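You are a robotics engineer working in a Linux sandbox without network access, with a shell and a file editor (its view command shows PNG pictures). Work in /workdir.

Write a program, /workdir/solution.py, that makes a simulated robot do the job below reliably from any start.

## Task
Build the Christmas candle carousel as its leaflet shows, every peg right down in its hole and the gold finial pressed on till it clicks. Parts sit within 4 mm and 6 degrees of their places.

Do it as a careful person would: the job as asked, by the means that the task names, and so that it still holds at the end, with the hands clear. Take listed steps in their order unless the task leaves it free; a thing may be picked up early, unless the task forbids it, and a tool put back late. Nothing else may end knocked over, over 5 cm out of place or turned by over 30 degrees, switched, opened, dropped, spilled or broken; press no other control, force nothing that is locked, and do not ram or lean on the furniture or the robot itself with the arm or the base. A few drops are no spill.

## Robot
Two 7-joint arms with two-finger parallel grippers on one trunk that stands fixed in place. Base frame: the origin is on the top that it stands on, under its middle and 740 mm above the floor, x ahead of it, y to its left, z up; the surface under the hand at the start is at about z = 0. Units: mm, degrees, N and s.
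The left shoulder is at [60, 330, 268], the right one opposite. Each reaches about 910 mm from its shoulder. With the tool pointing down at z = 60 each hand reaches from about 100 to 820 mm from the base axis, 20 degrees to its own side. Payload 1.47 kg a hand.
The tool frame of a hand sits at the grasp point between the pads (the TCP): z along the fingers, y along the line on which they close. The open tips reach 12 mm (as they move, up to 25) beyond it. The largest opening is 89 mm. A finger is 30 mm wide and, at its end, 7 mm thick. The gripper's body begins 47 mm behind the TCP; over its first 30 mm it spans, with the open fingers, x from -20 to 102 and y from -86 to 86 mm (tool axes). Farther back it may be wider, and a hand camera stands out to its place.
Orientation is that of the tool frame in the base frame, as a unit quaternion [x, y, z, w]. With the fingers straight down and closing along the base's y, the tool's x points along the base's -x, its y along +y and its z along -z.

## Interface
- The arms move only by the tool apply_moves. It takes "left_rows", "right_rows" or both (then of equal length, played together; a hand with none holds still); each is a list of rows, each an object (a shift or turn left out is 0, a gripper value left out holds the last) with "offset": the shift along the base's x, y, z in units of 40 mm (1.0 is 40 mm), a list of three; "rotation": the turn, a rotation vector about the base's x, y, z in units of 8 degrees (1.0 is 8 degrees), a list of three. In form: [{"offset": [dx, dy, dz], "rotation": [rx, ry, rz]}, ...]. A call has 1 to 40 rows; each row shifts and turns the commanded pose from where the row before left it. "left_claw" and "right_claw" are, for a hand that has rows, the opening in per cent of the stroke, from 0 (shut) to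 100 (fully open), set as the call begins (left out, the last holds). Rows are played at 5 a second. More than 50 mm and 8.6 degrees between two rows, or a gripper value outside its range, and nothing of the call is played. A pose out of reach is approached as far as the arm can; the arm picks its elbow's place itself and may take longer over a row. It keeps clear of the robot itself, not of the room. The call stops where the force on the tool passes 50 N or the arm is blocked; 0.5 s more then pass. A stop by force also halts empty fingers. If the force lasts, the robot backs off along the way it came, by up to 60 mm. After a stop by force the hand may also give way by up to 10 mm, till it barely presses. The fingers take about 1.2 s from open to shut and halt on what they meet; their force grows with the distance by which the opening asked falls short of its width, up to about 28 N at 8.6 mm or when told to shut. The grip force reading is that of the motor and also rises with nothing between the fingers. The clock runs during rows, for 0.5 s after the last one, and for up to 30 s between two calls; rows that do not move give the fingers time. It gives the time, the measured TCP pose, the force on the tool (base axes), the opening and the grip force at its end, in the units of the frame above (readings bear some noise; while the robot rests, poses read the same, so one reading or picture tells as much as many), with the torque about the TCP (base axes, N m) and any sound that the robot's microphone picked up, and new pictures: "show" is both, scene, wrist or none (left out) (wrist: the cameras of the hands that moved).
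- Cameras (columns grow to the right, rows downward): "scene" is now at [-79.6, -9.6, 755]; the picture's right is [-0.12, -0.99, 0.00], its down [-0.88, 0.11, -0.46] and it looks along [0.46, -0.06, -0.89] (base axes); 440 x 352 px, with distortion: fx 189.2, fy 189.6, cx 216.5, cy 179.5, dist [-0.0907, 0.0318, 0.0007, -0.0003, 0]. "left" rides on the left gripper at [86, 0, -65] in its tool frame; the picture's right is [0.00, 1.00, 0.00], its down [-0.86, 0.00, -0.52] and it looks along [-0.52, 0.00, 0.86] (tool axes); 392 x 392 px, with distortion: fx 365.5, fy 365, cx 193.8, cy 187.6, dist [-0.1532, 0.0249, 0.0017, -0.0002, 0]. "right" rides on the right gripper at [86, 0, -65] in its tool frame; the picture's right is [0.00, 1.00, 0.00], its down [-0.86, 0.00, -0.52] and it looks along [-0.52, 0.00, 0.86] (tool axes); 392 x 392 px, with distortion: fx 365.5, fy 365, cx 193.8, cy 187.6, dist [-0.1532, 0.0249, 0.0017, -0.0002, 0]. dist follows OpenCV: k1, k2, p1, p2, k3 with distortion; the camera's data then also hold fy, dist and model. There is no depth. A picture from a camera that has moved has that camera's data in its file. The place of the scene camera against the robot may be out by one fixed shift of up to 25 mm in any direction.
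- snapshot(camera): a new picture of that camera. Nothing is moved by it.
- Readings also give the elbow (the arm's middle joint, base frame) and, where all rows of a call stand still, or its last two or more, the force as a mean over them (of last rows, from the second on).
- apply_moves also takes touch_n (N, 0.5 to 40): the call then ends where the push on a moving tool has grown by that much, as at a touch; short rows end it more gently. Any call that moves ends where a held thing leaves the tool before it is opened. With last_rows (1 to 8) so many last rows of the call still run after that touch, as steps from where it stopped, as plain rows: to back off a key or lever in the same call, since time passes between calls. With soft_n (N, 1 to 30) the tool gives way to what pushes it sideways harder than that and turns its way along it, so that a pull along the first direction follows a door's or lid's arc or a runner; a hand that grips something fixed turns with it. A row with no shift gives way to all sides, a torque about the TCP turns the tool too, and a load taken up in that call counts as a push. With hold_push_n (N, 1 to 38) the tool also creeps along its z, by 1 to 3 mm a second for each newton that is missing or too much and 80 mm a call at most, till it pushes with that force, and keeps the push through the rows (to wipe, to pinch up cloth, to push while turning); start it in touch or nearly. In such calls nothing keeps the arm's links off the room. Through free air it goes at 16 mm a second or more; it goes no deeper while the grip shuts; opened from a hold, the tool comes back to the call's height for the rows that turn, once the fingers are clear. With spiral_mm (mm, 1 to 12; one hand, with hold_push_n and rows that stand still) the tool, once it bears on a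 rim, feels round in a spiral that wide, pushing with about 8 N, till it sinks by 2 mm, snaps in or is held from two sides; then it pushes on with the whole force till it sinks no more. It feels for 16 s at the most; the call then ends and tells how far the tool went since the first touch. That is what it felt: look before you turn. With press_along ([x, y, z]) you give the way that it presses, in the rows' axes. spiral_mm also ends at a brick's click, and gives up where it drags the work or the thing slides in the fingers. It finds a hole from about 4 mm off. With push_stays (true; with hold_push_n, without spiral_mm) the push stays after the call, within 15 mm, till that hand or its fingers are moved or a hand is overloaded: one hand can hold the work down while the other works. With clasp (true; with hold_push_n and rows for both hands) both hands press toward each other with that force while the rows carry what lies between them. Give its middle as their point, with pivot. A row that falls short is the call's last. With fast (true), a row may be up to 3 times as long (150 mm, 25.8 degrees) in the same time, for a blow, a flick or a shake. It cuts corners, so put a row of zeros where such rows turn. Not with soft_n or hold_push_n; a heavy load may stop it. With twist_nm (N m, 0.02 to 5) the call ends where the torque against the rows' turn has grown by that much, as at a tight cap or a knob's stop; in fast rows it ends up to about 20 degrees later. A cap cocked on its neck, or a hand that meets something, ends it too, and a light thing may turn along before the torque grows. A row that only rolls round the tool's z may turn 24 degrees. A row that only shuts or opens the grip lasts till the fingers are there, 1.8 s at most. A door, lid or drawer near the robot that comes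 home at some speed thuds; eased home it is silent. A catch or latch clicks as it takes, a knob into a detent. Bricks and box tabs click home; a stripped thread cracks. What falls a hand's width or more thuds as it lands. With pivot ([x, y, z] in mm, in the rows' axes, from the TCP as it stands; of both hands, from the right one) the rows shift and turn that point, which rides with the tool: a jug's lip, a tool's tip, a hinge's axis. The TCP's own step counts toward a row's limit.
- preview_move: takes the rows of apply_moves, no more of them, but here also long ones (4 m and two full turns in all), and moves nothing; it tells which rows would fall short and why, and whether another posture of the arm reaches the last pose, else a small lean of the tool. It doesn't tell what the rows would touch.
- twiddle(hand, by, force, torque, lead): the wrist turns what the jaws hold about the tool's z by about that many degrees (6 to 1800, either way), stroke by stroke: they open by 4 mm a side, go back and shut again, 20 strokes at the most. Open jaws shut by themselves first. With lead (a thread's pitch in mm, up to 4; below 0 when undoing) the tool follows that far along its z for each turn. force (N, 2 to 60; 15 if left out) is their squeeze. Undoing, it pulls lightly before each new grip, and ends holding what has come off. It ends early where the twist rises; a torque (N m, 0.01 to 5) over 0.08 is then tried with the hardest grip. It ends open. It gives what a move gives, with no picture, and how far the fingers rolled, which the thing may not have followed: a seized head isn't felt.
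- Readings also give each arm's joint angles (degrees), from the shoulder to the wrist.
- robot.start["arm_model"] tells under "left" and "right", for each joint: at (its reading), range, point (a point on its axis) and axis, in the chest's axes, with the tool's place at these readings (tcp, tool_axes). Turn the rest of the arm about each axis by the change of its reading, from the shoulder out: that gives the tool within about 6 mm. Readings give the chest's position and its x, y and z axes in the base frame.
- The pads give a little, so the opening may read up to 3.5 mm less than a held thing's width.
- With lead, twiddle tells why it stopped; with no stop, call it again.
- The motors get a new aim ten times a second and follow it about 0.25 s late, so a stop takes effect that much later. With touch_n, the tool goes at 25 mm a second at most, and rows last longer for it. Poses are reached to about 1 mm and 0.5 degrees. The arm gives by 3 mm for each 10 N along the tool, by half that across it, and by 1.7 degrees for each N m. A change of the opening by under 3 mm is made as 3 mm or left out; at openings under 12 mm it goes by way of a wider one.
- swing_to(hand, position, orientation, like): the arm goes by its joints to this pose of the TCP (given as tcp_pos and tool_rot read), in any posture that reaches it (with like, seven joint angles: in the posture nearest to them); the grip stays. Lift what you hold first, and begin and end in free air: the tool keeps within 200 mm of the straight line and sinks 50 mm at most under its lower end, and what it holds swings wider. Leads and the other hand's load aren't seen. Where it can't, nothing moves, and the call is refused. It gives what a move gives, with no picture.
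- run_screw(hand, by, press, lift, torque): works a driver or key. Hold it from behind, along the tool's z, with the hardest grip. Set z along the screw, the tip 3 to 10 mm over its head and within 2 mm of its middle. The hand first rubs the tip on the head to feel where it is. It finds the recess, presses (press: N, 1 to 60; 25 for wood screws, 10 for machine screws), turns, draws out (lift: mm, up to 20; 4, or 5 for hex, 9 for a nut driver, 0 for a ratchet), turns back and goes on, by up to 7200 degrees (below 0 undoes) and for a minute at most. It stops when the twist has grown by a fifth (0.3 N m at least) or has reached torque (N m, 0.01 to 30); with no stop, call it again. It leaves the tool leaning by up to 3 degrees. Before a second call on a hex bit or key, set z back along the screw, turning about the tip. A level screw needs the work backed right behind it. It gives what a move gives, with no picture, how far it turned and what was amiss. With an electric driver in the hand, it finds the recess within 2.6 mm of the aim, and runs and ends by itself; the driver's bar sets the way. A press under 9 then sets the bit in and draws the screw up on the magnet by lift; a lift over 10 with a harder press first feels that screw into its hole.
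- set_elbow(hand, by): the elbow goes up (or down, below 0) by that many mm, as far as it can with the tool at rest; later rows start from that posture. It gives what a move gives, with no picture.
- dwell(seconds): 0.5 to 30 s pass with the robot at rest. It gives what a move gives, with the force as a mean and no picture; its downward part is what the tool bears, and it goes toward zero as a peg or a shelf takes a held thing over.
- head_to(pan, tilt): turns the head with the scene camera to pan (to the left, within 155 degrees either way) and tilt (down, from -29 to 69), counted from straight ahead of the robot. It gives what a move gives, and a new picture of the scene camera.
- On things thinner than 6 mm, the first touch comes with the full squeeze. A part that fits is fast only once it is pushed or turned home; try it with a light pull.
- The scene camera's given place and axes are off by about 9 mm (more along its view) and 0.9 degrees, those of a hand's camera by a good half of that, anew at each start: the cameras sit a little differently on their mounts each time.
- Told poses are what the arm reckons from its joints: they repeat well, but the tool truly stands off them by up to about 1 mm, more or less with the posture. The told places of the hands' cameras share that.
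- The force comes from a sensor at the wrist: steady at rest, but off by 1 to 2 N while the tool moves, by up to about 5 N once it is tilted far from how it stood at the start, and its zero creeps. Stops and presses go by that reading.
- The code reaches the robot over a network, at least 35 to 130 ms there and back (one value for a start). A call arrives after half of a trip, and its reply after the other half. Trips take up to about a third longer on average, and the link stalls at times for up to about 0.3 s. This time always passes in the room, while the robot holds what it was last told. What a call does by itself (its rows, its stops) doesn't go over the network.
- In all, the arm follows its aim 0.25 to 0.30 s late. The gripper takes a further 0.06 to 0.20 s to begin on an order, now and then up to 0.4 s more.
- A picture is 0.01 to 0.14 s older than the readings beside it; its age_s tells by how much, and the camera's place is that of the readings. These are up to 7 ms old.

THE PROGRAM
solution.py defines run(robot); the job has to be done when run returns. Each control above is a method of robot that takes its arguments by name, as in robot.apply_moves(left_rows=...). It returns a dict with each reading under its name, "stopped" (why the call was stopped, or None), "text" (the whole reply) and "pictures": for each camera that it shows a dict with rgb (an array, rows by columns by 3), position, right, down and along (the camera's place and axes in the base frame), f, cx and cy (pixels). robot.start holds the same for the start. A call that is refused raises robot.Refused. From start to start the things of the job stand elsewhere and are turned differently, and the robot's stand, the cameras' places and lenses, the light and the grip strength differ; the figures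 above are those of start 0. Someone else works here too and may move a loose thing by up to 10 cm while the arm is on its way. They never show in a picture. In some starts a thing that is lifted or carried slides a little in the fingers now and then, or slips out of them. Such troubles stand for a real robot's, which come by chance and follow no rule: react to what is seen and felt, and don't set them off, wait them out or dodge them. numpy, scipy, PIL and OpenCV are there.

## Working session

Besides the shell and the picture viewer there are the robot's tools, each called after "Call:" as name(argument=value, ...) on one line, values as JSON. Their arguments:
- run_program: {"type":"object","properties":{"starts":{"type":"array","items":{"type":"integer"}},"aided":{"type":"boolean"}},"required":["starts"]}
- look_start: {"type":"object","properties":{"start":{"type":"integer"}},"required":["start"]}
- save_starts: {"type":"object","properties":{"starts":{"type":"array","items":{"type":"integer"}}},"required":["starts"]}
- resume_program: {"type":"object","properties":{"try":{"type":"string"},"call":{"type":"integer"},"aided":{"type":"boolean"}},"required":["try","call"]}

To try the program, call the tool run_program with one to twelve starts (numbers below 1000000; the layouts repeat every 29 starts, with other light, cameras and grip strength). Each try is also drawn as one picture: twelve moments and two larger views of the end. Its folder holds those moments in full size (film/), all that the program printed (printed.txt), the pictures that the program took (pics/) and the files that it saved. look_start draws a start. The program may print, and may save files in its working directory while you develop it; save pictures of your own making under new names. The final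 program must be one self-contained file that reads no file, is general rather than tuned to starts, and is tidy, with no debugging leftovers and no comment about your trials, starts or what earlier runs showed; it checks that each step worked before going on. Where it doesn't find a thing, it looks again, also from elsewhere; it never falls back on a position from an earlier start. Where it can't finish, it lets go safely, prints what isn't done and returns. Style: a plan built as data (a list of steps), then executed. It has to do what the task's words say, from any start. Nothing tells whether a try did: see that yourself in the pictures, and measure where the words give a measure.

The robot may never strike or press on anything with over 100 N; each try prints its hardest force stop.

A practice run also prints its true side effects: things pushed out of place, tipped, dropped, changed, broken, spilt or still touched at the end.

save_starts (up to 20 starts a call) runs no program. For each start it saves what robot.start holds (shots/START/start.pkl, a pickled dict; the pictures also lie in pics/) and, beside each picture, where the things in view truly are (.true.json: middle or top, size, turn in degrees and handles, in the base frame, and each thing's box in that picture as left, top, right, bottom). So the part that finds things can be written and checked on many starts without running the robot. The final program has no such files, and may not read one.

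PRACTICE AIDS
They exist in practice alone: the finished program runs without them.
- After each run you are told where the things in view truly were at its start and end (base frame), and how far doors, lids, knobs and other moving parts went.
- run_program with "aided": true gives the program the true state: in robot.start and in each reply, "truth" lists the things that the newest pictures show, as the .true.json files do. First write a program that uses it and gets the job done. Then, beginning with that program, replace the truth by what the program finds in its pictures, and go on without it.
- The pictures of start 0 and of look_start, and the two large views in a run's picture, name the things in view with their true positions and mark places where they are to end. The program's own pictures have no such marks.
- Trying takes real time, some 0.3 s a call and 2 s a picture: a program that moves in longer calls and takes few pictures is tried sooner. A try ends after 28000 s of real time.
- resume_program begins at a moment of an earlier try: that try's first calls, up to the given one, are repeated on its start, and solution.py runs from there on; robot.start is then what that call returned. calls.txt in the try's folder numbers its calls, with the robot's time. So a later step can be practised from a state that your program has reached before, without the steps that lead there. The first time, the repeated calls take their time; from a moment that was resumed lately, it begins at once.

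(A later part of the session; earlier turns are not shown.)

```bash
cd /workdir && cat src/10_math.py src/25_plan.py src/40_bench.py src/60_arm.py
```

```text
"""Builds the candle carousel in the order of its leaflet.

Poses are 4x4 matrices in the base frame; lengths are in mm and angles in degrees.
"""
from dataclasses import dataclass
from functools import cached_property, lru_cache
from itertools import product

import cv2
import numpy as np
from scipy.optimize import least_squares
from scipy.spatial import ConvexHull, cKDTree
from scipy.spatial.transform import Rotation

HANDS = ("left", "right")
OTHER = {"left": "right", "right": "left"}
SIDE = {"left": 1.0, "right": -1.0}
UP = np.array([0.0, 0.0, 1.0])
inv = np.linalg.inv
norm = np.linalg.norm


# ---------------------------------------------------------------- poses

def pose(position=(0, 0, 0), axes=None):
    result = np.eye(4)
    result[:3, 3] = position
    if axes is not None:
        result[:3, :3] = axes
    return result


def shift(x=0.0, y=0.0, z=0.0):
    return pose((x, y, z))


def turn(axis, degrees):
    i, j = {"x": (1, 2), "y": (2, 0), "z": (0, 1)}[axis]
    c, s = np.cos(np.radians(degrees)), np.sin(np.radians(degrees))
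    result = np.eye(4)
    result[[i, i, j, j], [i, j, i, j]] = c, -s, s, c
    return result


def motion(six):
    """The pose of a shift and a rotation vector."""
    return pose(six[:3], Rotation.from_rotvec(six[3:6], degrees=True).as_matrix())


def rotvec(axes):
    return Rotation.from_matrix(axes[:3, :3]).as_rotvec(degrees=True)


def moved(frame, points):
    return np.asarray(points, float) @ frame[:3, :3].T + frame[:3, 3]


def apart(a, b):
    """Distance and angle between two poses."""
    cosine = ((a[:3, :3] * b[:3, :3]).sum() - 1) / 2
    return norm(a[:3, 3] - b[:3, 3]), np.degrees(np.arccos(np.clip(cosine, -1, 1)))


def angle_between(a, b):
    return np.degrees(np.arccos(np.clip(unit(a) @ unit(b), -1, 1)))


def unit(vectors):
    return vectors / (norm(vectors, axis=-1, keepdims=True) + 1e-12)


def wrap(degrees, period=360):
    return (degrees + period / 2) % period - period / 2


def bearing(vector):
    return np.degrees(np.arctan2(vector[1], vector[0]))


def polar(radius, degrees):
    return radius * np.array([np.cos(np.radians(degrees)), np.sin(np.radians(degrees))])


def line(start, end, step=45.0, step_angle=8.0):
    """Poses in even steps from start (left out) to end."""
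    distance, angle = apart(start, end)
    count = int(max(1, np.ceil(distance / step), np.ceil(angle / step_angle)))
    whole = difference(start, end)
    return [nudged(start, whole * k / count) for k in range(1, count + 1)]


def difference(start, end):
    """The shift and the rotation vector that lead from one pose to another."""
    return np.r_[end[:3, 3] - start[:3, 3], rotvec(end @ inv(start))]


def nudged(frame, six):
    """The frame shifted, and turned about its own origin, in the axes that it is given in."""
    return pose(frame[:3, 3] + six[:3], motion(six)[:3, :3] @ frame[:3, :3])


# ---------------------------------------------------------------- the plan

@dataclass(eq=False)
class Step:
    """So many parts go into seats, given in the parent's frame.

    A part begins to engage at the entry height over its seat. The guides are measured to tell where the seat is.
    """
    count: int
    shape: Shape
    parent: Shape
    seats: list
    entry: float
    guides: tuple
    clicks: bool = False


FIGURE_SEATS = [shift(*hole, 2) for hole in FIGURE_HOLES]
PLAN = [
    Step(1, TURNTABLE, BASE, [shift(z=30)], 11, (BASE,)),
    Step(2, TREE, TURNTABLE, FIGURE_SEATS, 10, (TURNTABLE,)),
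    Step(1, TOADSTOOL, TURNTABLE, FIGURE_SEATS, 10, (TURNTABLE,)),
    Step(3, PILLAR, BASE, [shift(*hole, 12.8) for hole in PILLAR_HOLES], 13, (BASE,)),
    Step(3, CANDLE, BASE, [shift(*cup, 11.2) for cup in CANDLE_CUPS], 15.4, (BASE,)),
    Step(1, CROWN, BASE, [shift(z=141.2)], 14.5, (BASE, PILLAR)),
    Step(1, SPINDLE, CROWN, [shift(z=-95)], 121, (CROWN,)),
    Step(1, HUB, SPINDLE, [shift(z=143.8)], 34, (CROWN, SPINDLE)),
    Step(1, FINIAL, HUB, [shift(z=24)], 10, (SPINDLE, HUB), clicks=True),
    Step(6, VANE, HUB, VANE_HOLES, 17.5, (HUB,)),
]


# ---------------------------------------------------------------- what stands where

# How many there are of each, with those first that help to tell the later ones.
INVENTORY = {BASE: 1, STAND: 1, RACK: 1, LEAFLET: 1, TURNTABLE: 1, CROWN: 1, HUB: 1, TOADSTOOL: 1, TREE: 2, FINIAL: 1,
             VANE: 6, PILLAR: 3, CANDLE: 3, SPINDLE: 1}
# How far a thing may shift and turn in its seat.
PLAY = {BASE: (3, 3, 0.2, 0.1, 0.1, 1.5), TURNTABLE: (1.5, 1.5, 0.3, 0.3, 0.3, 5), CROWN: (1.5, 1.5, 0.4, 0.3, 0.3, 1),
        SPINDLE: (1, 1, 0.5, 0.3, 0.3, 0.01), HUB: (1, 1, 0.5, 1, 1, 5), PILLAR: (0.7, 0.7, 0.3, 1, 1, 0.01)}


class Bench:
    """The things on the mat, as far as the pictures have shown them."""

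    def __init__(self):
        self.things, self.dropped = [], set()
        self.fixtures = [Thing(POST, np.eye(4))] + [Thing(COLUMN, shift(60, 330 * side)) for side in SIDE.values()]

    def of(self, *shapes):
        return [thing for shape in shapes for thing in self.things if thing.shape is shape]

    def missing(self, shape):
        return INVENTORY[shape] - len(self.of(shape))

    def riders(self, thing):
        """What sits in the thing, and what sits in that."""
        return [rider for one in self.things if one.home is thing for rider in (one, *self.riders(one))]

    def built(self, *shapes):
        """The parts of these shapes that are in the carousel."""
        carousel = [part for base in self.of(BASE) for part in (base, *self.riders(base))]
        return [thing for thing in self.of(*shapes) if thing in carousel]

    def loose(self, shape):
        return [thing for thing in self.of(shape) if thing not in self.built(shape)]

    def free_seats(self, step):
        parent, = self.built(step.parent)
        taken = [inv(parent.pose) @ thing.pose for thing in self.things if thing.home is parent]
        return [seat for seat in step.seats if all(apart(seat, other)[0] > 9 for other in taken)]

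    @property
    def middle(self):
        return self.of(BASE)[0].pose[1, 3] if self.of(BASE) else 0.0

    def on_mat(self, point):
        return -60 < point[0] < 700 and -560 < point[1] - self.middle < 620

    @property
    def obstacles(self):
        fences = [shift(720 if self.of(LEAFLET) else 520), shift(300, self.middle - 640) @ turn("z", -90)]
        return self.things + self.fixtures + [Thing(BEYOND, fence) for fence in fences]

    def move(self, thing, frame):
        change = frame @ inv(thing.pose)
        for one in [thing] + self.riders(thing):
            one.pose = change @ one.pose

    def forget(self, thing):
        gone = [thing] + self.riders(thing)
        self.things = [one for one in self.things if one not in gone]

    def in_sight(self, thing, views):
        """Whether enough of the thing would show in the views to miss it."""
        others = [other for other in self.things if other is not thing]
        points = thing.cloud[::1 + len(thing.shape.cloud) // 60]
        return any(view.shows(points, others).mean() > 0.45 for view in views)

    def best_fit(self, thing, views, spread, hinge=None):
        """A copy of the thing, fitted to the views; within a wider spread, where it fits poorly."""
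        others = [other for other in self.things if other is not thing]
        guesses = []
        for shares in ((1, 0.4), (2.5, 1, 0.4)):
            guess = Thing(thing.shape, thing.pose)
            for share in shares:
                guess.pose = fitted(guess, views, share * np.array(spread), others, hinge)
            guess.pose = nearest_twin(thing.shape, guess.pose, thing.pose)
            guess.merit = likeness(guess, views, others, 0.7) - 0.04 * len(guesses)
            guesses.append(guess)
            if guess.merit > GOOD:
                break
        return max(guesses, key=lambda one: one.merit)

    def refit(self, thing, views, spread, hinge=None):
        """Moves the thing to where the views show it. Tells whether they do show it there."""
        guess = self.best_fit(thing, views, spread, hinge)
        if guess.merit > LIKELY:
            self.move(thing, guess.pose)
            thing.merit = guess.merit
        return guess.merit > LIKELY

    def nested(self, shape, views):
        """Fitted guesses at things of a shape that have dropped into a hole that is made for them."""
        holes = [(step.parent, step.seats) for step in PLAN if step.shape is shape and self.built(step.parent)]
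        holes += [STORED[shape]] if shape in STORED else []
        guesses = [Thing(shape, home.pose @ hole, home) for kind, places in holes for home in self.of(kind) for hole in places]
        for guess in guesses:
            guess.pose = fitted(guess, views, (1, 1, 0.5, 1, 1, 2), self.things, guess.pose)
        return [guess for guess in guesses if likeness(guess, views, self.things) > GOOD]

    def search(self, shape, views, least=LIKELY):
        """Adds the missing things of a shape that the views show."""
        count, found = self.missing(shape), []
        if count and shape in (STAND, RACK):
            found = holder_with_contents(shape, views, self.things, self.on_mat)
        elif count:
            dropped = shape in self.dropped
            supports = self.of(RACK, STAND, BASE, TURNTABLE, CROWN) if dropped else self.of(RACK) * (shape is VANE)
            guesses = candidates(shape, views, self.things, 6 + 5 * count + 10 * dropped, self.on_mat, supports)
            found = best_of(guesses + (self.nested(shape, views) if dropped else []), views, self.things, count)
        self.things += [thing for thing in found if thing.merit > least]

    def review(self, views, held=(), least=LIKELY):
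        """Drops the things that the views should show and don't, and looks for all that are missing."""
        for thing in [one for one in self.things if one.home is None and one not in held]:
            if self.in_sight(thing, views) and self.best_fit(thing, views, 0.5 * looseness(thing, 4)).merit < LIKELY:
                if thing.shape is BASE:
                    self.follow_base(thing, views)
                else:
                    self.forget(thing)
        for shape in INVENTORY:
            self.search(shape, views, least)

    def follow_base(self, base, views):
        """Finds the base anew, with all that is built on it."""
        others = [thing for thing in self.things if thing is not base and thing not in self.riders(base)]
        for found in best_of(candidates(BASE, views, others, 10, self.on_mat), views, others, 1):
            self.move(base, nearest_twin(BASE, found.pose, base.pose))

    def register(self, guides, views):
        """Fits the guides to the views, then each view to the guides. Tells whether the views show the guides."""
        seen = [self.refit(guide, views, PLAY[guide.shape], guide.pose) for guide in guides]
        self.align(guides, views)
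        return any(seen)

    def align(self, things, views):
        """Corrects the told pose of each view a little, so that all agree on where the things are."""
        hinge = pose(np.mean([thing.centre for thing in things], axis=0))
        for view in views:
            view.told = inv(correction(things, [view], (1, 1, 1, 0.15, 0.15, 0.15), self.things, hinge)) @ view.told


# ---------------------------------------------------------------- an arm

class Trouble(Exception):
    """Something went otherwise than planned; the step may be tried anew."""


class Lost(Trouble):
    """What the hand held has left it."""


# Balls that cover the links: link, place from the shoulder with all joints at zero, and radius.
BALLS = np.array(sorted({(link, x, side * y, z, radius) for side in (-1, 1) for link, x, y, z, radius in [
    (0, 0, 0, 0, 62), (1, 0, 48, 0, 58), (1, 0, 36, 90, 62), (1, 0, 0, 170, 60), (2, 20, 0, 235, 58),
    (3, 52, 0, 293, 58), (3, 52, 48, 293, 54), (3, 15, 44, 365, 56), (3, -25, 25, 435, 56), (4, -25, 0, 500, 50),
    (4, -25, 0, 565, 62), (5, -25, 0, 635, 78), (5, -101, 0, 625, 50), (5, -101, 0, 690, 50), (6, -101, 0, 745, 50)]}))
LINK, RADIUS = BALLS[:, 0], BALLS[:, 4]
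SHORT_STRIDE = (15, 15, 20, 20, 25, 20, 45)


class Arm:
    """One arm with its gripper and camera. The readings are shared with the other arm."""

    def __init__(self, robot, readings, hand):
        self.robot, self.readings, self.hand = robot, readings, hand
        self.chain = Chain(readings["arm_model"][hand], np.array(readings["chest position"]))
        self.shoulder = self.chain.points[0]
        upright = inv(self.chain.links(np.zeros(7))[LINK])
        self.ball_places = upright @ np.c_[BALLS[:, 1:4] + self.shoulder, np.ones(len(BALLS))][:, :, None]
        self.rest = shift(260, 490 * SIDE[hand], 440) @ turn("z", 40 * SIDE[hand] + 90) @ DOWN
        self.mount, self.tint, self.clicks = np.eye(4), None, 0
        self.other = self.rest_posture = self.held = self.grip = None

    @property
    def tool(self):
        axes = Rotation.from_quat(self.readings[f"{self.hand}_tool_rot"]).as_matrix()
        return pose(self.readings[f"{self.hand}_tcp_pos"], axes)

    @property
    def joints(self):
        return np.array(self.readings[f"{self.hand}_joint angles"], float)

    @property
    def opening(self):
        return float(np.clip(self.readings[f"{self.hand}_gripper_width"], 0, STROKE))

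    @property
    def force(self):
        return np.array(self.readings[f"{self.hand}_force"], float)

    def balls(self, postures):
        return (self.chain.links(postures)[..., LINK, :, :] @ self.ball_places)[..., :3, 0]

    def call(self, control, **arguments):
        reply = getattr(self.robot, control)(**arguments)
        self.readings.update(reply)
        self.clicks += any(word in str(reply.get("heard")) for word in ("snap", "click"))
        if self.held:
            self.held.pose = self.tool @ self.grip
            if self.opening < 2 or "left the tool" in (reply["stopped"] or ""):
                raise Lost(f"the {self.held.shape.name} slipped out of the {self.hand} hand")
        return reply

    def play(self, steps, opening=None, **options):
        """Plays shifts and turns, each as one row."""
        options[f"{self.hand}_rows"] = [
            {"offset": (step[:3] / 40).tolist(), "rotation": (step[3:] / 8).tolist()} for step in np.array(steps, float)]
        if opening is not None:
            options[f"{self.hand}_claw"] = float(np.clip(100 * opening / STROKE, 0, 100))
        reply = self.call("apply_moves", **options)
        if reply["stopped"] and not ("touch_n" in options and "as much as was asked" in reply["stopped"]):
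            raise Trouble(f"the {self.hand} arm {reply['stopped']}")
        return reply

    def glide(self, target, step=40.0, **options):
        """Goes straight to the pose, by so many mm a row. Tells whether a touch ended the move."""
        for _ in range(2):
            poses = [self.tool] + line(self.tool, target, step, min(8.0, step))
            steps = [difference(start, end) for start, end in zip(poses, poses[1:])]
            if any(self.play(steps[k:k + 40], **options)["stopped"] for k in range(0, len(steps), 40)):
                return True
            distance, angle = apart(self.tool, target)
            if distance < 10 and angle < 4:
                return False
        raise Trouble(f"the {self.hand} arm fell short by {distance:.0f} mm and {angle:.0f} degrees")

    def press(self, most):
        """Presses straight down, a little harder each time, till something clicks or the force is reached."""
        start, zero, clicks, total = self.tool, self.force[2], self.clicks, np.zeros(6)
        while self.clicks == clicks and self.force[2] - zero < most and total[2] > -45:
            step = 0.6 * difference(self.tool, start)
            step[2] = -2.0
            self.play([step])
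            total += step
        self.play([-total / 4] * 4)

    def settle(self, target, within=0.3):
        """Corrects the last fraction of a mm. Each correction rides on a hop, as the arm ignores tiny moves."""
        hop = np.array([0, 0, 2.6, 0, 0, 0])
        for gain in (0.8, 0.5, 0.4):
            miss = difference(self.tool, target)
            foot = (target - self.tool) @ (self.grip if self.held else np.eye(4))[:, 3]
            if norm(foot[:2]) < within and abs(foot[2]) < 1 and norm(miss[3:]) < 0.6:
                return
            self.play([gain * miss + hop, -hop])

    def swing(self, posture, stride=(70, 60, 80, 80, 100, 80, 170)):
        """Goes to a posture by the joints, in stages that are short enough to keep to the planned way.

        Where a stage is refused, the arm takes shorter ones, and at last feels its way straight on.
        """
        stages = int(np.ceil((np.abs(posture - self.joints) / stride).max()))
        for stage in np.linspace(self.joints, posture, stages + 1)[1:]:
            tool = self.chain.tool_at(stage)
            try:
                stopped = self.call("swing_to", hand=self.hand, position=tool[:3, 3].tolist(), like=stage.tolist(),
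                                    orientation=Rotation.from_matrix(tool[:3, :3]).as_quat().tolist())["stopped"]
            except self.robot.Refused:
                stopped = self.glide(tool, touch_n=7) if stride == SHORT_STRIDE else self.swing(stage, SHORT_STRIDE)
            if stopped:
                raise Trouble(f"the {self.hand} arm was stopped on its way")

    def travel(self, way):
        """Glides to the poses and swings to the postures of a way."""
        if way is None:
            raise Trouble(f"the {self.hand} arm found no free way")
        for leg in way:
            if leg.ndim == 1:
                self.swing(leg)
            elif max(apart(self.tool, leg)) > 2:
                self.glide(leg)

    def set_opening(self, opening):
        if abs(opening - self.opening) > 1.5:
            self.play([np.zeros(6)], opening)

    def let_go(self, clearance):
        thing, self.held = self.held, None
        self.set_opening(min(STROKE, self.opening + 2 * clearance))
        return thing

    def in_front(self, tool):
        return [Thing(fingers(round(self.opening)), tool), Thing(gripper(round(self.other.opening)), self.other.tool)]

    def camera_at(self, tool):
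        return Camera(tool @ CAMERA, self.mount, self.in_front(tool))

    def look(self):
        picture = self.play([np.zeros(6)], show="wrist")["pictures"][self.hand]
        view = View(picture, self.mount, self.in_front(self.tool), self.tint)
        self.tint = view.tint
        return view
```

```bash
cd /workdir && cat src/65_space.py src/70_grasps.py src/75_crew.py
```

```text
# ---------------------------------------------------------------- free room and ways through it

class Space:
    """The room that one arm has among the things, with the other arm in any of some postures."""

    def __init__(self, arm, things, other_postures, floor):
        self.arm, self.chain, self.floor, other = arm, arm.chain, floor, arm.other
        self.things = things + [Thing(gripper(round(other.opening)), tool) for tool in other.chain.tool_at(other_postures)]
        self.points = np.vstack([thing.cloud for thing in self.things])
        self.tree = cKDTree(self.points)
        self.other_balls = other.balls(other_postures).reshape(-1, 3)
        self.other_radius = np.tile(RADIUS, len(other_postures))

    def gap(self, points, enough=40.0):
        """How near the points come to the things."""
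        return min(enough, self.tree.query(points, distance_upper_bound=enough)[0].min())

    def box_gaps(self, tool, boxes, enough=25.0):
        """How near each box of the tool comes to the things and the mat."""
        local = moved(inv(tool), self.points)
        local = local[((local > boxes[:, 0].min(0) - enough) & (local < boxes[:, 1].max(0) + enough)).all(1)]
        corners = moved(tool, box_corners(boxes))
        depths = corners[:, 2].copy()
        for thing in self.things:
            if norm(corners - thing.centre, axis=1).min() < thing.shape.radius:
                inside = thing.shape.solids[0].depth_of(moved(inv(thing.pose), corners))
                depths = np.where(inside < 3, np.minimum(inside, depths), depths)
        return np.minimum(box_distance(boxes, local).min(1, initial=enough), depths.reshape(-1, 8).min(1))

    def arm_gaps(self, postures, berth=15):
        """For each posture, the room that the links have to spare, giving the other arm a berth."""
        balls, tools = self.arm.balls(postures), inv(self.chain.tool_at(postures))
        outer, wrist, trunk = LINK >= 2, LINK >= 5, LINK <= 1
        things = np.minimum(self.tree.query(balls[:, outer], distance_upper_bound=140)[0], balls[:, outer, 2] - 30)
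        other = norm(balls[:, :, None] - self.other_balls, axis=-1) - RADIUS[:, None] - self.other_radius
        own = norm(balls[:, wrist, None] - balls[:, None, trunk], axis=-1) - RADIUS[wrist, None] - RADIUS[trunk]
        around = np.concatenate([balls[:, LINK <= 2], np.tile(self.other_balls, (len(balls), 1, 1))], axis=1)
        local = np.einsum("nij,nkj->nki", tools[:, :3, :3], around) + tools[:, None, :3, 3]
        hand = box_distance(gripper_boxes(0, 60), local.reshape(-1, 3)).min(0).reshape(around.shape[:2])
        return np.min([(things - RADIUS[outer]).min(1) - 15, other.min((1, 2)) - berth, own.min((1, 2)),
                       (hand - np.r_[RADIUS[LINK <= 2], self.other_radius + berth]).min(1) - 15], axis=0)

    def followed(self, posture, stops):
        """The postures in which the arm goes straight from stop to stop, or None where it can't."""
        stops = [self.chain.tool_at(posture), *stops]
        path = self.chain.follow(posture, [step for leg in zip(stops, stops[1:]) for step in line(*leg, 25.0)])
        if path is not None and self.chain.slack(path).min() > min(4, self.chain.slack(posture) - 1):
            if self.arm_gaps(path).min() > min(0, self.arm_gaps(posture[None])[0] - 1):
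                return path
        return None

    def strain(self, postures):
        """How awkward the postures are: a low elbow, joints near their ends, a straight or flipped wrist."""
        elbows = self.arm.balls(postures)[:, LINK == 3, 2].mean(1)
        ends = np.maximum(0, 30 - self.chain.slack(postures)) / 15
        return np.maximum(0, 540 - elbows) / 100 + ends + np.maximum(0, 35 - postures[:, 5]) / 25 + (postures[:, 2] / 90) ** 2

    def postures(self, stops, count=1):
        """Easy postures at the first stop from which the arm can go on through the others."""
        found = self.chain.postures(stops[0])
        found = found[self.chain.slack(found) > 7]
        if len(found):
            gaps = self.arm_gaps(found)
            cost = self.strain(found) + np.abs(found - self.arm.joints).max(1) / 250 - np.minimum(gaps, 30) / 30
            found = found[gaps > 0][np.argsort(cost[gaps > 0])]
        good = []
        for _ in range(count + 3):
            if len(found) and len(good) < count:
                if len(stops) == 1 or self.followed(found[0], stops[1:]) is not None:
                    good.append(found[0])
                found = found[np.abs(found - found[0]).max(1) > 25]
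        return good

    def carries(self, path, margin, floor=0.0):
        """Whether the hand and its load keep the margin from all things, and above the floor, along the postures."""
        cloud = gripper(round(self.arm.opening)).cloud
        if self.arm.held:
            load = self.arm.held.shape.cloud
            cloud = np.vstack([cloud, moved(self.arm.grip, load[::1 + len(load) // 400])])
        points = np.array([moved(tool, cloud) for tool in self.chain.tool_at(path)])
        lowest = points[..., 2].min(1)
        return lowest.min() > min(floor, lowest[0] - 5, lowest[-1] - 5) and self.gap(points, margin) >= margin

    def exits(self, posture):
        """Postures in free air that a straight move reaches from this one, the lowest first."""
        tool, found = self.chain.tool_at(posture), []
        away = unit((tool[:3, 3] - self.arm.shoulder) * (1, 1, 0))
        for distance in (0, 40, 90, 150, 220, 300, 380):
            for direction in (UP, UP + 0.6 * away, UP - 0.6 * away, -tool[:3, 2], away) if distance else (UP,):
                path = self.followed(posture, [shift(*distance * unit(direction)) @ tool])
                if path is not None and self.carries(path[-1:], 28) and self.carries(path, 3):
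                    found.append((distance, path[-1]))
                    break
        return found

    def straight_way(self, stops):
        """A way to the first stop that leaves the arm fit for the others, as a list of one pose; or None."""
        distance, angle = apart(self.arm.tool, stops[0])
        path = self.followed(self.arm.joints, stops[:1]) if angle < 100 else None
        if path is not None and (len(stops) == 1 or self.followed(path[-1], stops[1:]) is not None):
            easy = self.chain.slack(path[-1]) > 15 and path[-1, 5] > 15 and abs(path[-1, 2]) < 90
            if (easy or distance < 80) and self.carries(path, min(20.0, 2 + distance / 8 + angle / 3), self.floor):
                return [stops[0]]
        return None

    def swung_way(self, target, postures):
        """A way to the pose in one of the postures, as a list of poses to glide to and postures to swing to; or None."""
        starts = self.exits(self.arm.joints) if postures else []
        for posture in postures:
            pairs = sorted(product(starts, self.exits(posture)), key=lambda pair: pair[0][0] + pair[1][0])
            for (rise, start), (_, end) in pairs:
                path = np.linspace(start, end, int(np.abs(end - start).max() / 2.5) + 2)
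                if self.arm_gaps(path, 40).min() > -5 and self.carries(path, 22, self.floor):
                    return [self.chain.tool_at(start)] * (rise > 0) + [end, target]
        return None

    def way(self, stops):
        return self.straight_way(stops) or self.swung_way(stops[0], self.postures(stops, 3))


def camera_pose(point, distance, heading, pitch):
    """A camera that looks at the point along a heading, pitched so far from straight down."""
    return shift(*point) @ turn("z", heading) @ turn("y", -pitch) @ DOWN @ turn("z", 90) @ shift(z=-distance)


# ---------------------------------------------------------------- grasps

BACK_OFF = 65.0

# Width between the pads, and the height on the upright part that they reach down to.
UPRIGHT_GRIPS = {TURNTABLE: (26, 15), TREE: (28, 14.5), TOADSTOOL: (29.6, 21.5), PILLAR: (17.3, 102), CANDLE: (14, 41),
                 CROWN: (30, 12.5), SPINDLE: (12, 129), HUB: (58, 4), FINIAL: (22, 15)}
# Heights on the axis of a lying part at which slanted pads may begin.
SLANTED_GRIPS = {TREE: (18, 20.5), TOADSTOOL: (24, 28), PILLAR: (113,), CANDLE: (52,), SPINDLE: (134,), FINIAL: (17.5,)}


@dataclass(eq=False)
class Grasp:
    """The tool's pose in the part's frame, and the opening when it is shut."""
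    frame: np.ndarray
    width: float
    cost: float


def grasp_by_corner(at, width, lean, corner, cost):
    """The grasp that leans about the y axis of a frame and has the pads' lower corner at this x and z."""
    side = 1 if lean >= 0 else -1
    frame = at @ shift(side * corner[0], 0, corner[1]) @ turn("y", lean) @ DOWN @ shift(16 * side, 0, -fingertip(width))
    return Grasp(frame, width, cost)


def grasps_from_above(at, width, floor, leans, cost=0.0):
    for lean, shallower in product(leans, (0, 2.5)):
        across = np.interp(abs(lean), (0, 15, 30, 60, 90), (16, 11, 7, 0, -5))
        yield grasp_by_corner(at, width, lean, (across, floor + shallower), cost + abs(lean) / 20 + shallower)


def slanted_grasps(shape):
    width = UPRIGHT_GRIPS[shape][0]
    for lean, start, spare in product((-55, -45, -35, 35, 45, 55), SLANTED_GRIPS[shape], (1.3, 2.7, 4.2, 6)):
        beyond, slant = width / 2 - spare, np.radians(abs(lean))
        if beyond > 3.5:
            lower = 32 - beyond / np.cos(slant)
            corner = lower * np.cos(slant), start - lower * np.sin(slant)
            yield grasp_by_corner(np.eye(4), width, lean, corner, spare / 2 + start - SLANTED_GRIPS[shape][0])


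@lru_cache(maxsize=None)
def grasps(shape, lying, turning):
    """The grasps for a part that stands or lies; for turning it over there are more."""
    if shape is VANE:
        found = [grasp for x in (15, 9) for grasp in grasps_from_above(shift(x), 12, 1.5, range(-30, 31, 15), 3 - x / 5)]
        if turning:
            for roll in (-90, 90):
                found += grasps_from_above(shift(22, 0, 6.6) @ turn("x", roll), 13.2, -4, range(-30, 31, 15))
            found += grasps_from_above(turn("x", 180) @ turn("z", 90), 8, 2, range(-90, 91, 15))
    elif lying and shape in SLANTED_GRIPS:
        found = list(slanted_grasps(shape))
        if turning:
            width = UPRIGHT_GRIPS[shape][0]
            found += grasps_from_above(shift(z=SLANTED_GRIPS[shape][0] + 4) @ turn("y", 90), width, -width / 4, (0,))
    else:
        found = list(grasps_from_above(np.eye(4), *UPRIGHT_GRIPS[shape], range(-45, 46, 15)))
    found = [grasp for grasp in found if box_distance(
        gripper_boxes(grasp.width, grasp.width + 8), moved(inv(grasp.frame), shape.cloud)).min() > -0.7]
    spins = (0, 180) if shape is VANE else range(0, 360, 15)
    return [Grasp(turn("z", spin) @ grasp.frame, grasp.width, grasp.cost) for grasp in found for spin in spins]


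@dataclass(eq=False)
class Transfer:
    """How a hand takes a thing and where it sets it. The fingers open by so much a side at either end."""
    arm: Arm
    thing: Thing
    grasp: Grasp
    goal: np.ndarray
    take_clearance: float
    leave_clearance: float
    short: float
    cost: float


def awkwardness(arm, tools, width):
    """A quick cost for tool poses, endless where they lean too far or reach into the mat."""
    tilt = np.degrees(np.arccos(np.clip(-tools[..., 2, 2], -1, 1)))
    reach = norm((tools[..., :3, 3] - 240 * tools[..., :3, 2] - arm.shoulder)[..., :2], axis=-1)
    lowest = (tools[..., 2, :3] @ box_corners(gripper_boxes(width, width + 6)).T).min(-1) + tools[..., 2, 3]
    return np.where((tilt < 64) & (lowest > 1) & (reach < 730), (tilt / 35) ** 2 + ((reach - 400) / 220) ** 2, np.inf)


def unhandiness(space, thing):
    """A quick cost for taking a thing as it lies, so that it can be seated."""
    choice = grasps(thing.shape, thing.pose[2, 2] < 0.8, False)
    tools = thing.pose @ np.array([grasp.frame for grasp in choice])
    cost = awkwardness(space.arm, tools, choice[0].width)
    wrists = (tools[:, :3, 3] - 170 * tools[:, :3, 2])[np.isfinite(cost)]
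    room = np.minimum(space.tree.query(wrists, distance_upper_bound=100)[0], 100)
    return (cost[np.isfinite(cost)] + (100 - room) / 8).min(initial=np.inf)


def finger_room(space, tool, width, clearances):
    """How far the fingers can open there with the way back free, and a cost for the tightness; or None."""
    best = None
    for clearance in clearances:
        boxes = gripper_boxes(width, min(STROKE, width + 2 * clearance))
        boxes[:, 0, 2] -= BACK_OFF
        gaps = space.box_gaps(tool, boxes)
        tips, body = gaps[:4].min(), gaps[4:].min()
        if tips < 0.9 or body < 3:
            break
        cost = 0.3 * max(0, 5 - tips) + 0.2 * max(0, 16 - body) + 0.25 * (clearances[-1] - clearance)
        best = min(best or (cost, clearance), (cost, clearance))
    return best


def room_to_take(space, thing, grasp, above):
    tool = thing.pose @ grasp.frame
    room = finger_room(space, tool, grasp.width, (2.5, 5, 9))
    shut = gripper_boxes(grasp.width, grasp.width)
    if room and all(space.box_gaps(shift(z=z) @ tool, shut).min() > 1 for z in (20, above)):
        for posture in space.postures([tool @ shift(z=-BACK_OFF), tool, shift(z=above) @ tool]):
            return room[0] + space.strain(posture[None])[0], room[1]
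    return None


def room_to_leave(space, tool, width, above, shorts):
    """As finger_room, and how far short of the goal the thing has to be let go."""
    for short in shorts:
        at = shift(z=short) @ tool
        room = finger_room(space, at, width, (2.5, 5))
        if room:
            if all(space.box_gaps(shift(z=z) @ tool, gripper_boxes(width, width)).min() > 2 for z in (20, above)):
                for posture in space.postures([shift(z=above) @ tool, at, at @ shift(z=-BACK_OFF)]):
                    return room[0] + 0.6 * short + space.strain(posture[None])[0], room[1], short
            break
    return None


def best_transfer(space, thing, choice, goals, above, shorts=(0,), tried=(), limit=np.inf):
    """The best way for the space's arm to bring the thing to one of the goals, each a cost and a pose; or None."""
    arm, frames = space.arm, np.array([grasp.frame for grasp in choice])
    takes, leaves = thing.pose @ frames, np.array([goal for _, goal in goals]) @ frames[:, None]
    costs = np.add.outer([grasp.cost + 3 * tried.count((arm, grasp)) for grasp in choice], [cost for cost, _ in goals])
    costs = costs + 0.1 * (3 - (takes[:, None, :3, :3] * leaves[..., :3, :3]).sum((2, 3)))
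    for width in {grasp.width for grasp in choice}:
        rows = np.array([grasp.width == width for grasp in choice])
        costs[rows] += awkwardness(arm, takes[rows], width)[:, None] + awkwardness(arm, leaves[rows], width)
    taking, leaving, best = {0: (0, 0)} if arm.held else {}, {}, None
    for row, column in zip(*np.unravel_index(np.argsort(costs, axis=None), costs.shape)):
        effort = len(taking) + len(leaving)
        if costs[row, column] + effort / 40 * (best is not None) >= limit or effort > 900:
            break
        grasp, key = choice[row], (leaves[row, column] * (20, 20, 20, 1)).round().astype(int).tobytes()
        if row not in taking and leaving.get(key, True):
            taking[row] = room_to_take(space, thing, grasp, above)
        if key not in leaving and taking.get(row):
            leaving[key] = room_to_leave(space, leaves[row, column], grasp.width, above, shorts)
        if taking.get(row) and leaving.get(key):
            cost = costs[row, column] + taking[row][0] + leaving[key][0]
            if cost < limit:
                limit, best = cost, Transfer(arm, thing, grasp, goals[column][1], taking[row][1], *leaving[key][1:], cost)
    return best


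# ---------------------------------------------------------------- both arms: getting about and looking

class Crew:
    """Both arms. One works at a time; the other rests aside or lends its camera."""

    def __init__(self, robot, bench):
        readings = dict(robot.start)
        self.bench = bench
        self.arms = left, right = [Arm(robot, readings, hand) for hand in HANDS]
        left.other, right.other = right, left
        self.floor = 205.0

    @property
    def held(self):
        return [arm.held for arm in self.arms if arm.held]

    def space(self, arm, without=None, other_postures=None):
        things = [thing for thing in self.bench.obstacles if thing not in (arm.held, without)]
        postures = [arm.other.joints] if other_postures is None else other_postures
        return Space(arm, things, np.array(postures), self.floor)

    def rise(self):
        """Leaves the start for the rest postures, above anything that may stand on the mat."""
        for arm in self.arms:
            arm.glide(shift(min(arm.tool[0, 3], 380), arm.tool[1, 3], 420) @ DOWN)
        for arm in self.arms:
            arm.rest_posture, = self.space(arm).postures([arm.rest])
        self.park(*sorted(self.arms, key=lambda arm: -abs(arm.tool[1, 3])))

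    def park(self, *arms):
        for arm in arms:
            if np.abs(arm.joints - arm.rest_posture).max() > 8:
                way = self.way_to_rest(arm)
                if way is None:
                    arm.other.travel(self.way_to_rest(arm.other))
                arm.travel(way or self.way_to_rest(arm))

    def withdraw(self, arm):
        """Draws a hand out from among the things: upwards with a load, else back along its fingers."""
        for _ in range(6):
            if self.space(arm).carries(arm.joints[None], 6):
                break
            arm.glide(shift(z=30) @ arm.tool if arm.held else arm.tool @ shift(z=-30), 5, touch_n=8)

    def way_to_rest(self, arm):
        return self.space(arm).swung_way(arm.rest, [arm.rest_posture])

    def go(self, arm, stops):
        """Takes the arm to the first stop, fit to go on through the others."""
        self.park(arm.other)
        way = self.space(arm).way(stops)
        if way is None:
            self.park(arm)
        arm.travel(way or self.space(arm).way(stops))

    def view_from(self, arm, tools, other_postures=None):
        """A list with the view from the first of the tool poses that the arm can get to, if any."""
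        space = self.space(arm, other_postures=other_postures)
        for tool in tools:
            way = space.way([tool]) if space.gap(moved(tool, gripper(round(arm.opening)).cloud)) > 22 else None
            if way:
                arm.travel(way)
                return [arm.look()]
        return []

    def overview(self, arm, x, y):
        """A list with a view of the mat round this place."""
        self.park(arm.other)
        self.open(arm)
        heading = SIDE[arm.hand] * np.interp(SIDE[arm.hand] * y, (330, 570), (0, 40 if x < 300 else 10))
        pitch = np.interp(x, (190, 420, 600), (8 if abs(heading) > 20 else -5, 15, 25))
        options = product((0, -50, 50), (0, -10, 10, 20), (0, 20, -20, 40, -40))
        return self.view_from(arm, [camera_pose((x, y, 0), 530 + farther, heading + aside, pitch + flatter) @ inv(CAMERA)
                                    for farther, flatter, aside in options])

    def open(self, arm, opening=STROKE):
        """Sets the opening of an empty hand, where there is room for it."""
        if not arm.held:
            if opening > arm.opening + 1.5 and self.space(arm).gap(moved(arm.tool, gripper(round(opening)).cloud)) < 12:
                self.park(arm)
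            arm.set_opening(opening)

    def close_view(self, arm, thing, earlier, guides=(), other_postures=None, distances=(230, 290)):
        """A list with the view that adds the most to what earlier cameras tell about the thing and the guides."""
        hinge = pose((thing.centre + thing.pose[:3, 3]) / 2 if guides else thing.centre)
        space = self.space(arm, other_postures=other_postures)
        subjects = [(one, [other for other in self.bench.things + self.bench.fixtures if other is not one])
                    for one in (thing, *guides)]
        known = [[Trace(camera, one, others, hinge) for camera in earlier] for one, others in subjects]
        hand, ranked = gripper(round(arm.opening)).cloud, []
        for heading, pitch in product(range(0, 360, 15), (45, 60, 75) if guides else (20, 45)):
            for distance in distances:
                tool = camera_pose(hinge[:3, 3], distance, heading, pitch) @ inv(CAMERA)
                points = moved(tool, hand)
                if points[:, 2].min() > 70 and space.gap(points) > 22 and space.postures([tool]):
                    added = [Trace(arm.camera_at(tool), one, others, hinge) for one, others in subjects]
                    cost = doubt(known[0] + added[:1]) + 0.02 * doubt(added[:1])
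                    if guides:
                        cost += 0.02 * doubt(added[1:])
                    ranked.append((cost, tool))
                    break
        return self.view_from(arm, [tool for _, tool in sorted(ranked, key=lambda entry: entry[0])], other_postures)

    def calibrate(self, arm):
        """Finds how the hand's camera sits on its mount, from views of the base. Gives the widest of them."""
        views = []
        for y in (self.bench.middle, 200, -200):
            views = self.overview(arm, 380, y)
            self.bench.search(BASE, views)
            if self.bench.of(BASE):
                break
        else:
            raise Trouble("the base isn't to be seen")
        base, = self.bench.of(BASE)
        above = shift(*base.pose[:2, 3], 260)
        for yaw in (-20, 70, 160):
            views += self.view_from(arm, [above @ turn("z", (yaw + more) * SIDE[arm.hand]) @ DOWN for more in (0, -25, 25)])
        views += self.view_from(arm, [camera_pose(base.centre, 420, heading * SIDE[arm.hand], 31) @ inv(CAMERA)
                                      for heading in (60, 30, -30)])
        for _ in range(2):
            sightings = [fitted(base, [view], (7, 7, 7, 1, 1, 1)) for view in views]
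            sightings = [fitted(Thing(BASE, at), [view], (2, 2, 2, 1, 1, 1)) for view, at in zip(views, sightings)]
            arm.mount[:], self.residual = mount_from(views, sightings)
            self.bench.refit(base, views, (7, 7, 0.1, 0.1, 0.1, 2))
        return views[:1]

    def sweep(self, arm, aside=0.0):
        """Views of the arm's half of the mat."""
        side, middle = SIDE[arm.hand], self.bench.middle
        places = [(420, middle + 15 + 95 * side), (190, 130 * side), (420, middle + 25 + 355 * side), (190, 570 * side)]
        return [view for x, y in places if self.bench.on_mat((x, y - 120 * side))
                for view in self.overview(arm, x + aside, y + aside)]

    def first_survey(self):
        views = []
        for arm in self.arms:
            views += self.calibrate(arm)
            views += self.sweep(arm)
        self.bench.review(views)
        self.floor = 75.0

    def survey(self, aside):
        views = [view for arm in self.arms for view in self.sweep(arm, aside)]
        self.bench.review(views, self.held)

    def look_round(self, place):
        """Views of a place from above and from two sides."""
        arm = self.nearer_arm(place)
        views = self.overview(arm, *place[:2])
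        outward = bearing(place - arm.shoulder)
        for side in (-1, 1):
            options = product((400, 470), (32, 20), (80, 50, 110, 20))
            views += self.view_from(arm, [camera_pose((*place[:2], 20), distance, outward + side * aside, pitch) @ inv(CAMERA)
                                          for distance, pitch, aside in options])
        return views

    def nearer_arm(self, point):
        return min(self.arms, key=lambda arm: (bool(arm.held), abs(norm((point - arm.shoulder)[:2]) - 350)))

    def inspect(self, thing):
        """Measures a loose thing from two sides. Tells whether it is still there."""
        arm = self.nearer_arm(thing.centre)
        self.park(arm.other)
        self.open(arm)
        views = self.close_view(arm, thing, [])
        views += self.close_view(arm, thing, views)
        return self.confirm(thing, views), views

    def confirm(self, thing, views):
        """Refits a thing and the holders beside it. Tells whether the views show it."""
        for holder in self.bench.of(STAND, RACK):
            if norm(holder.cloud - thing.centre, axis=1).min() < thing.shape.radius + 25:
                self.bench.refit(holder, views, (1, 1, 0.2, 0.1, 0.1, 0.3))
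        if thing.home:
            return self.bench.refit(thing, views, (1, 1, 0.3, 1, 1, 2), thing.pose)
        return self.bench.refit(thing, views, looseness(thing, 3))
```

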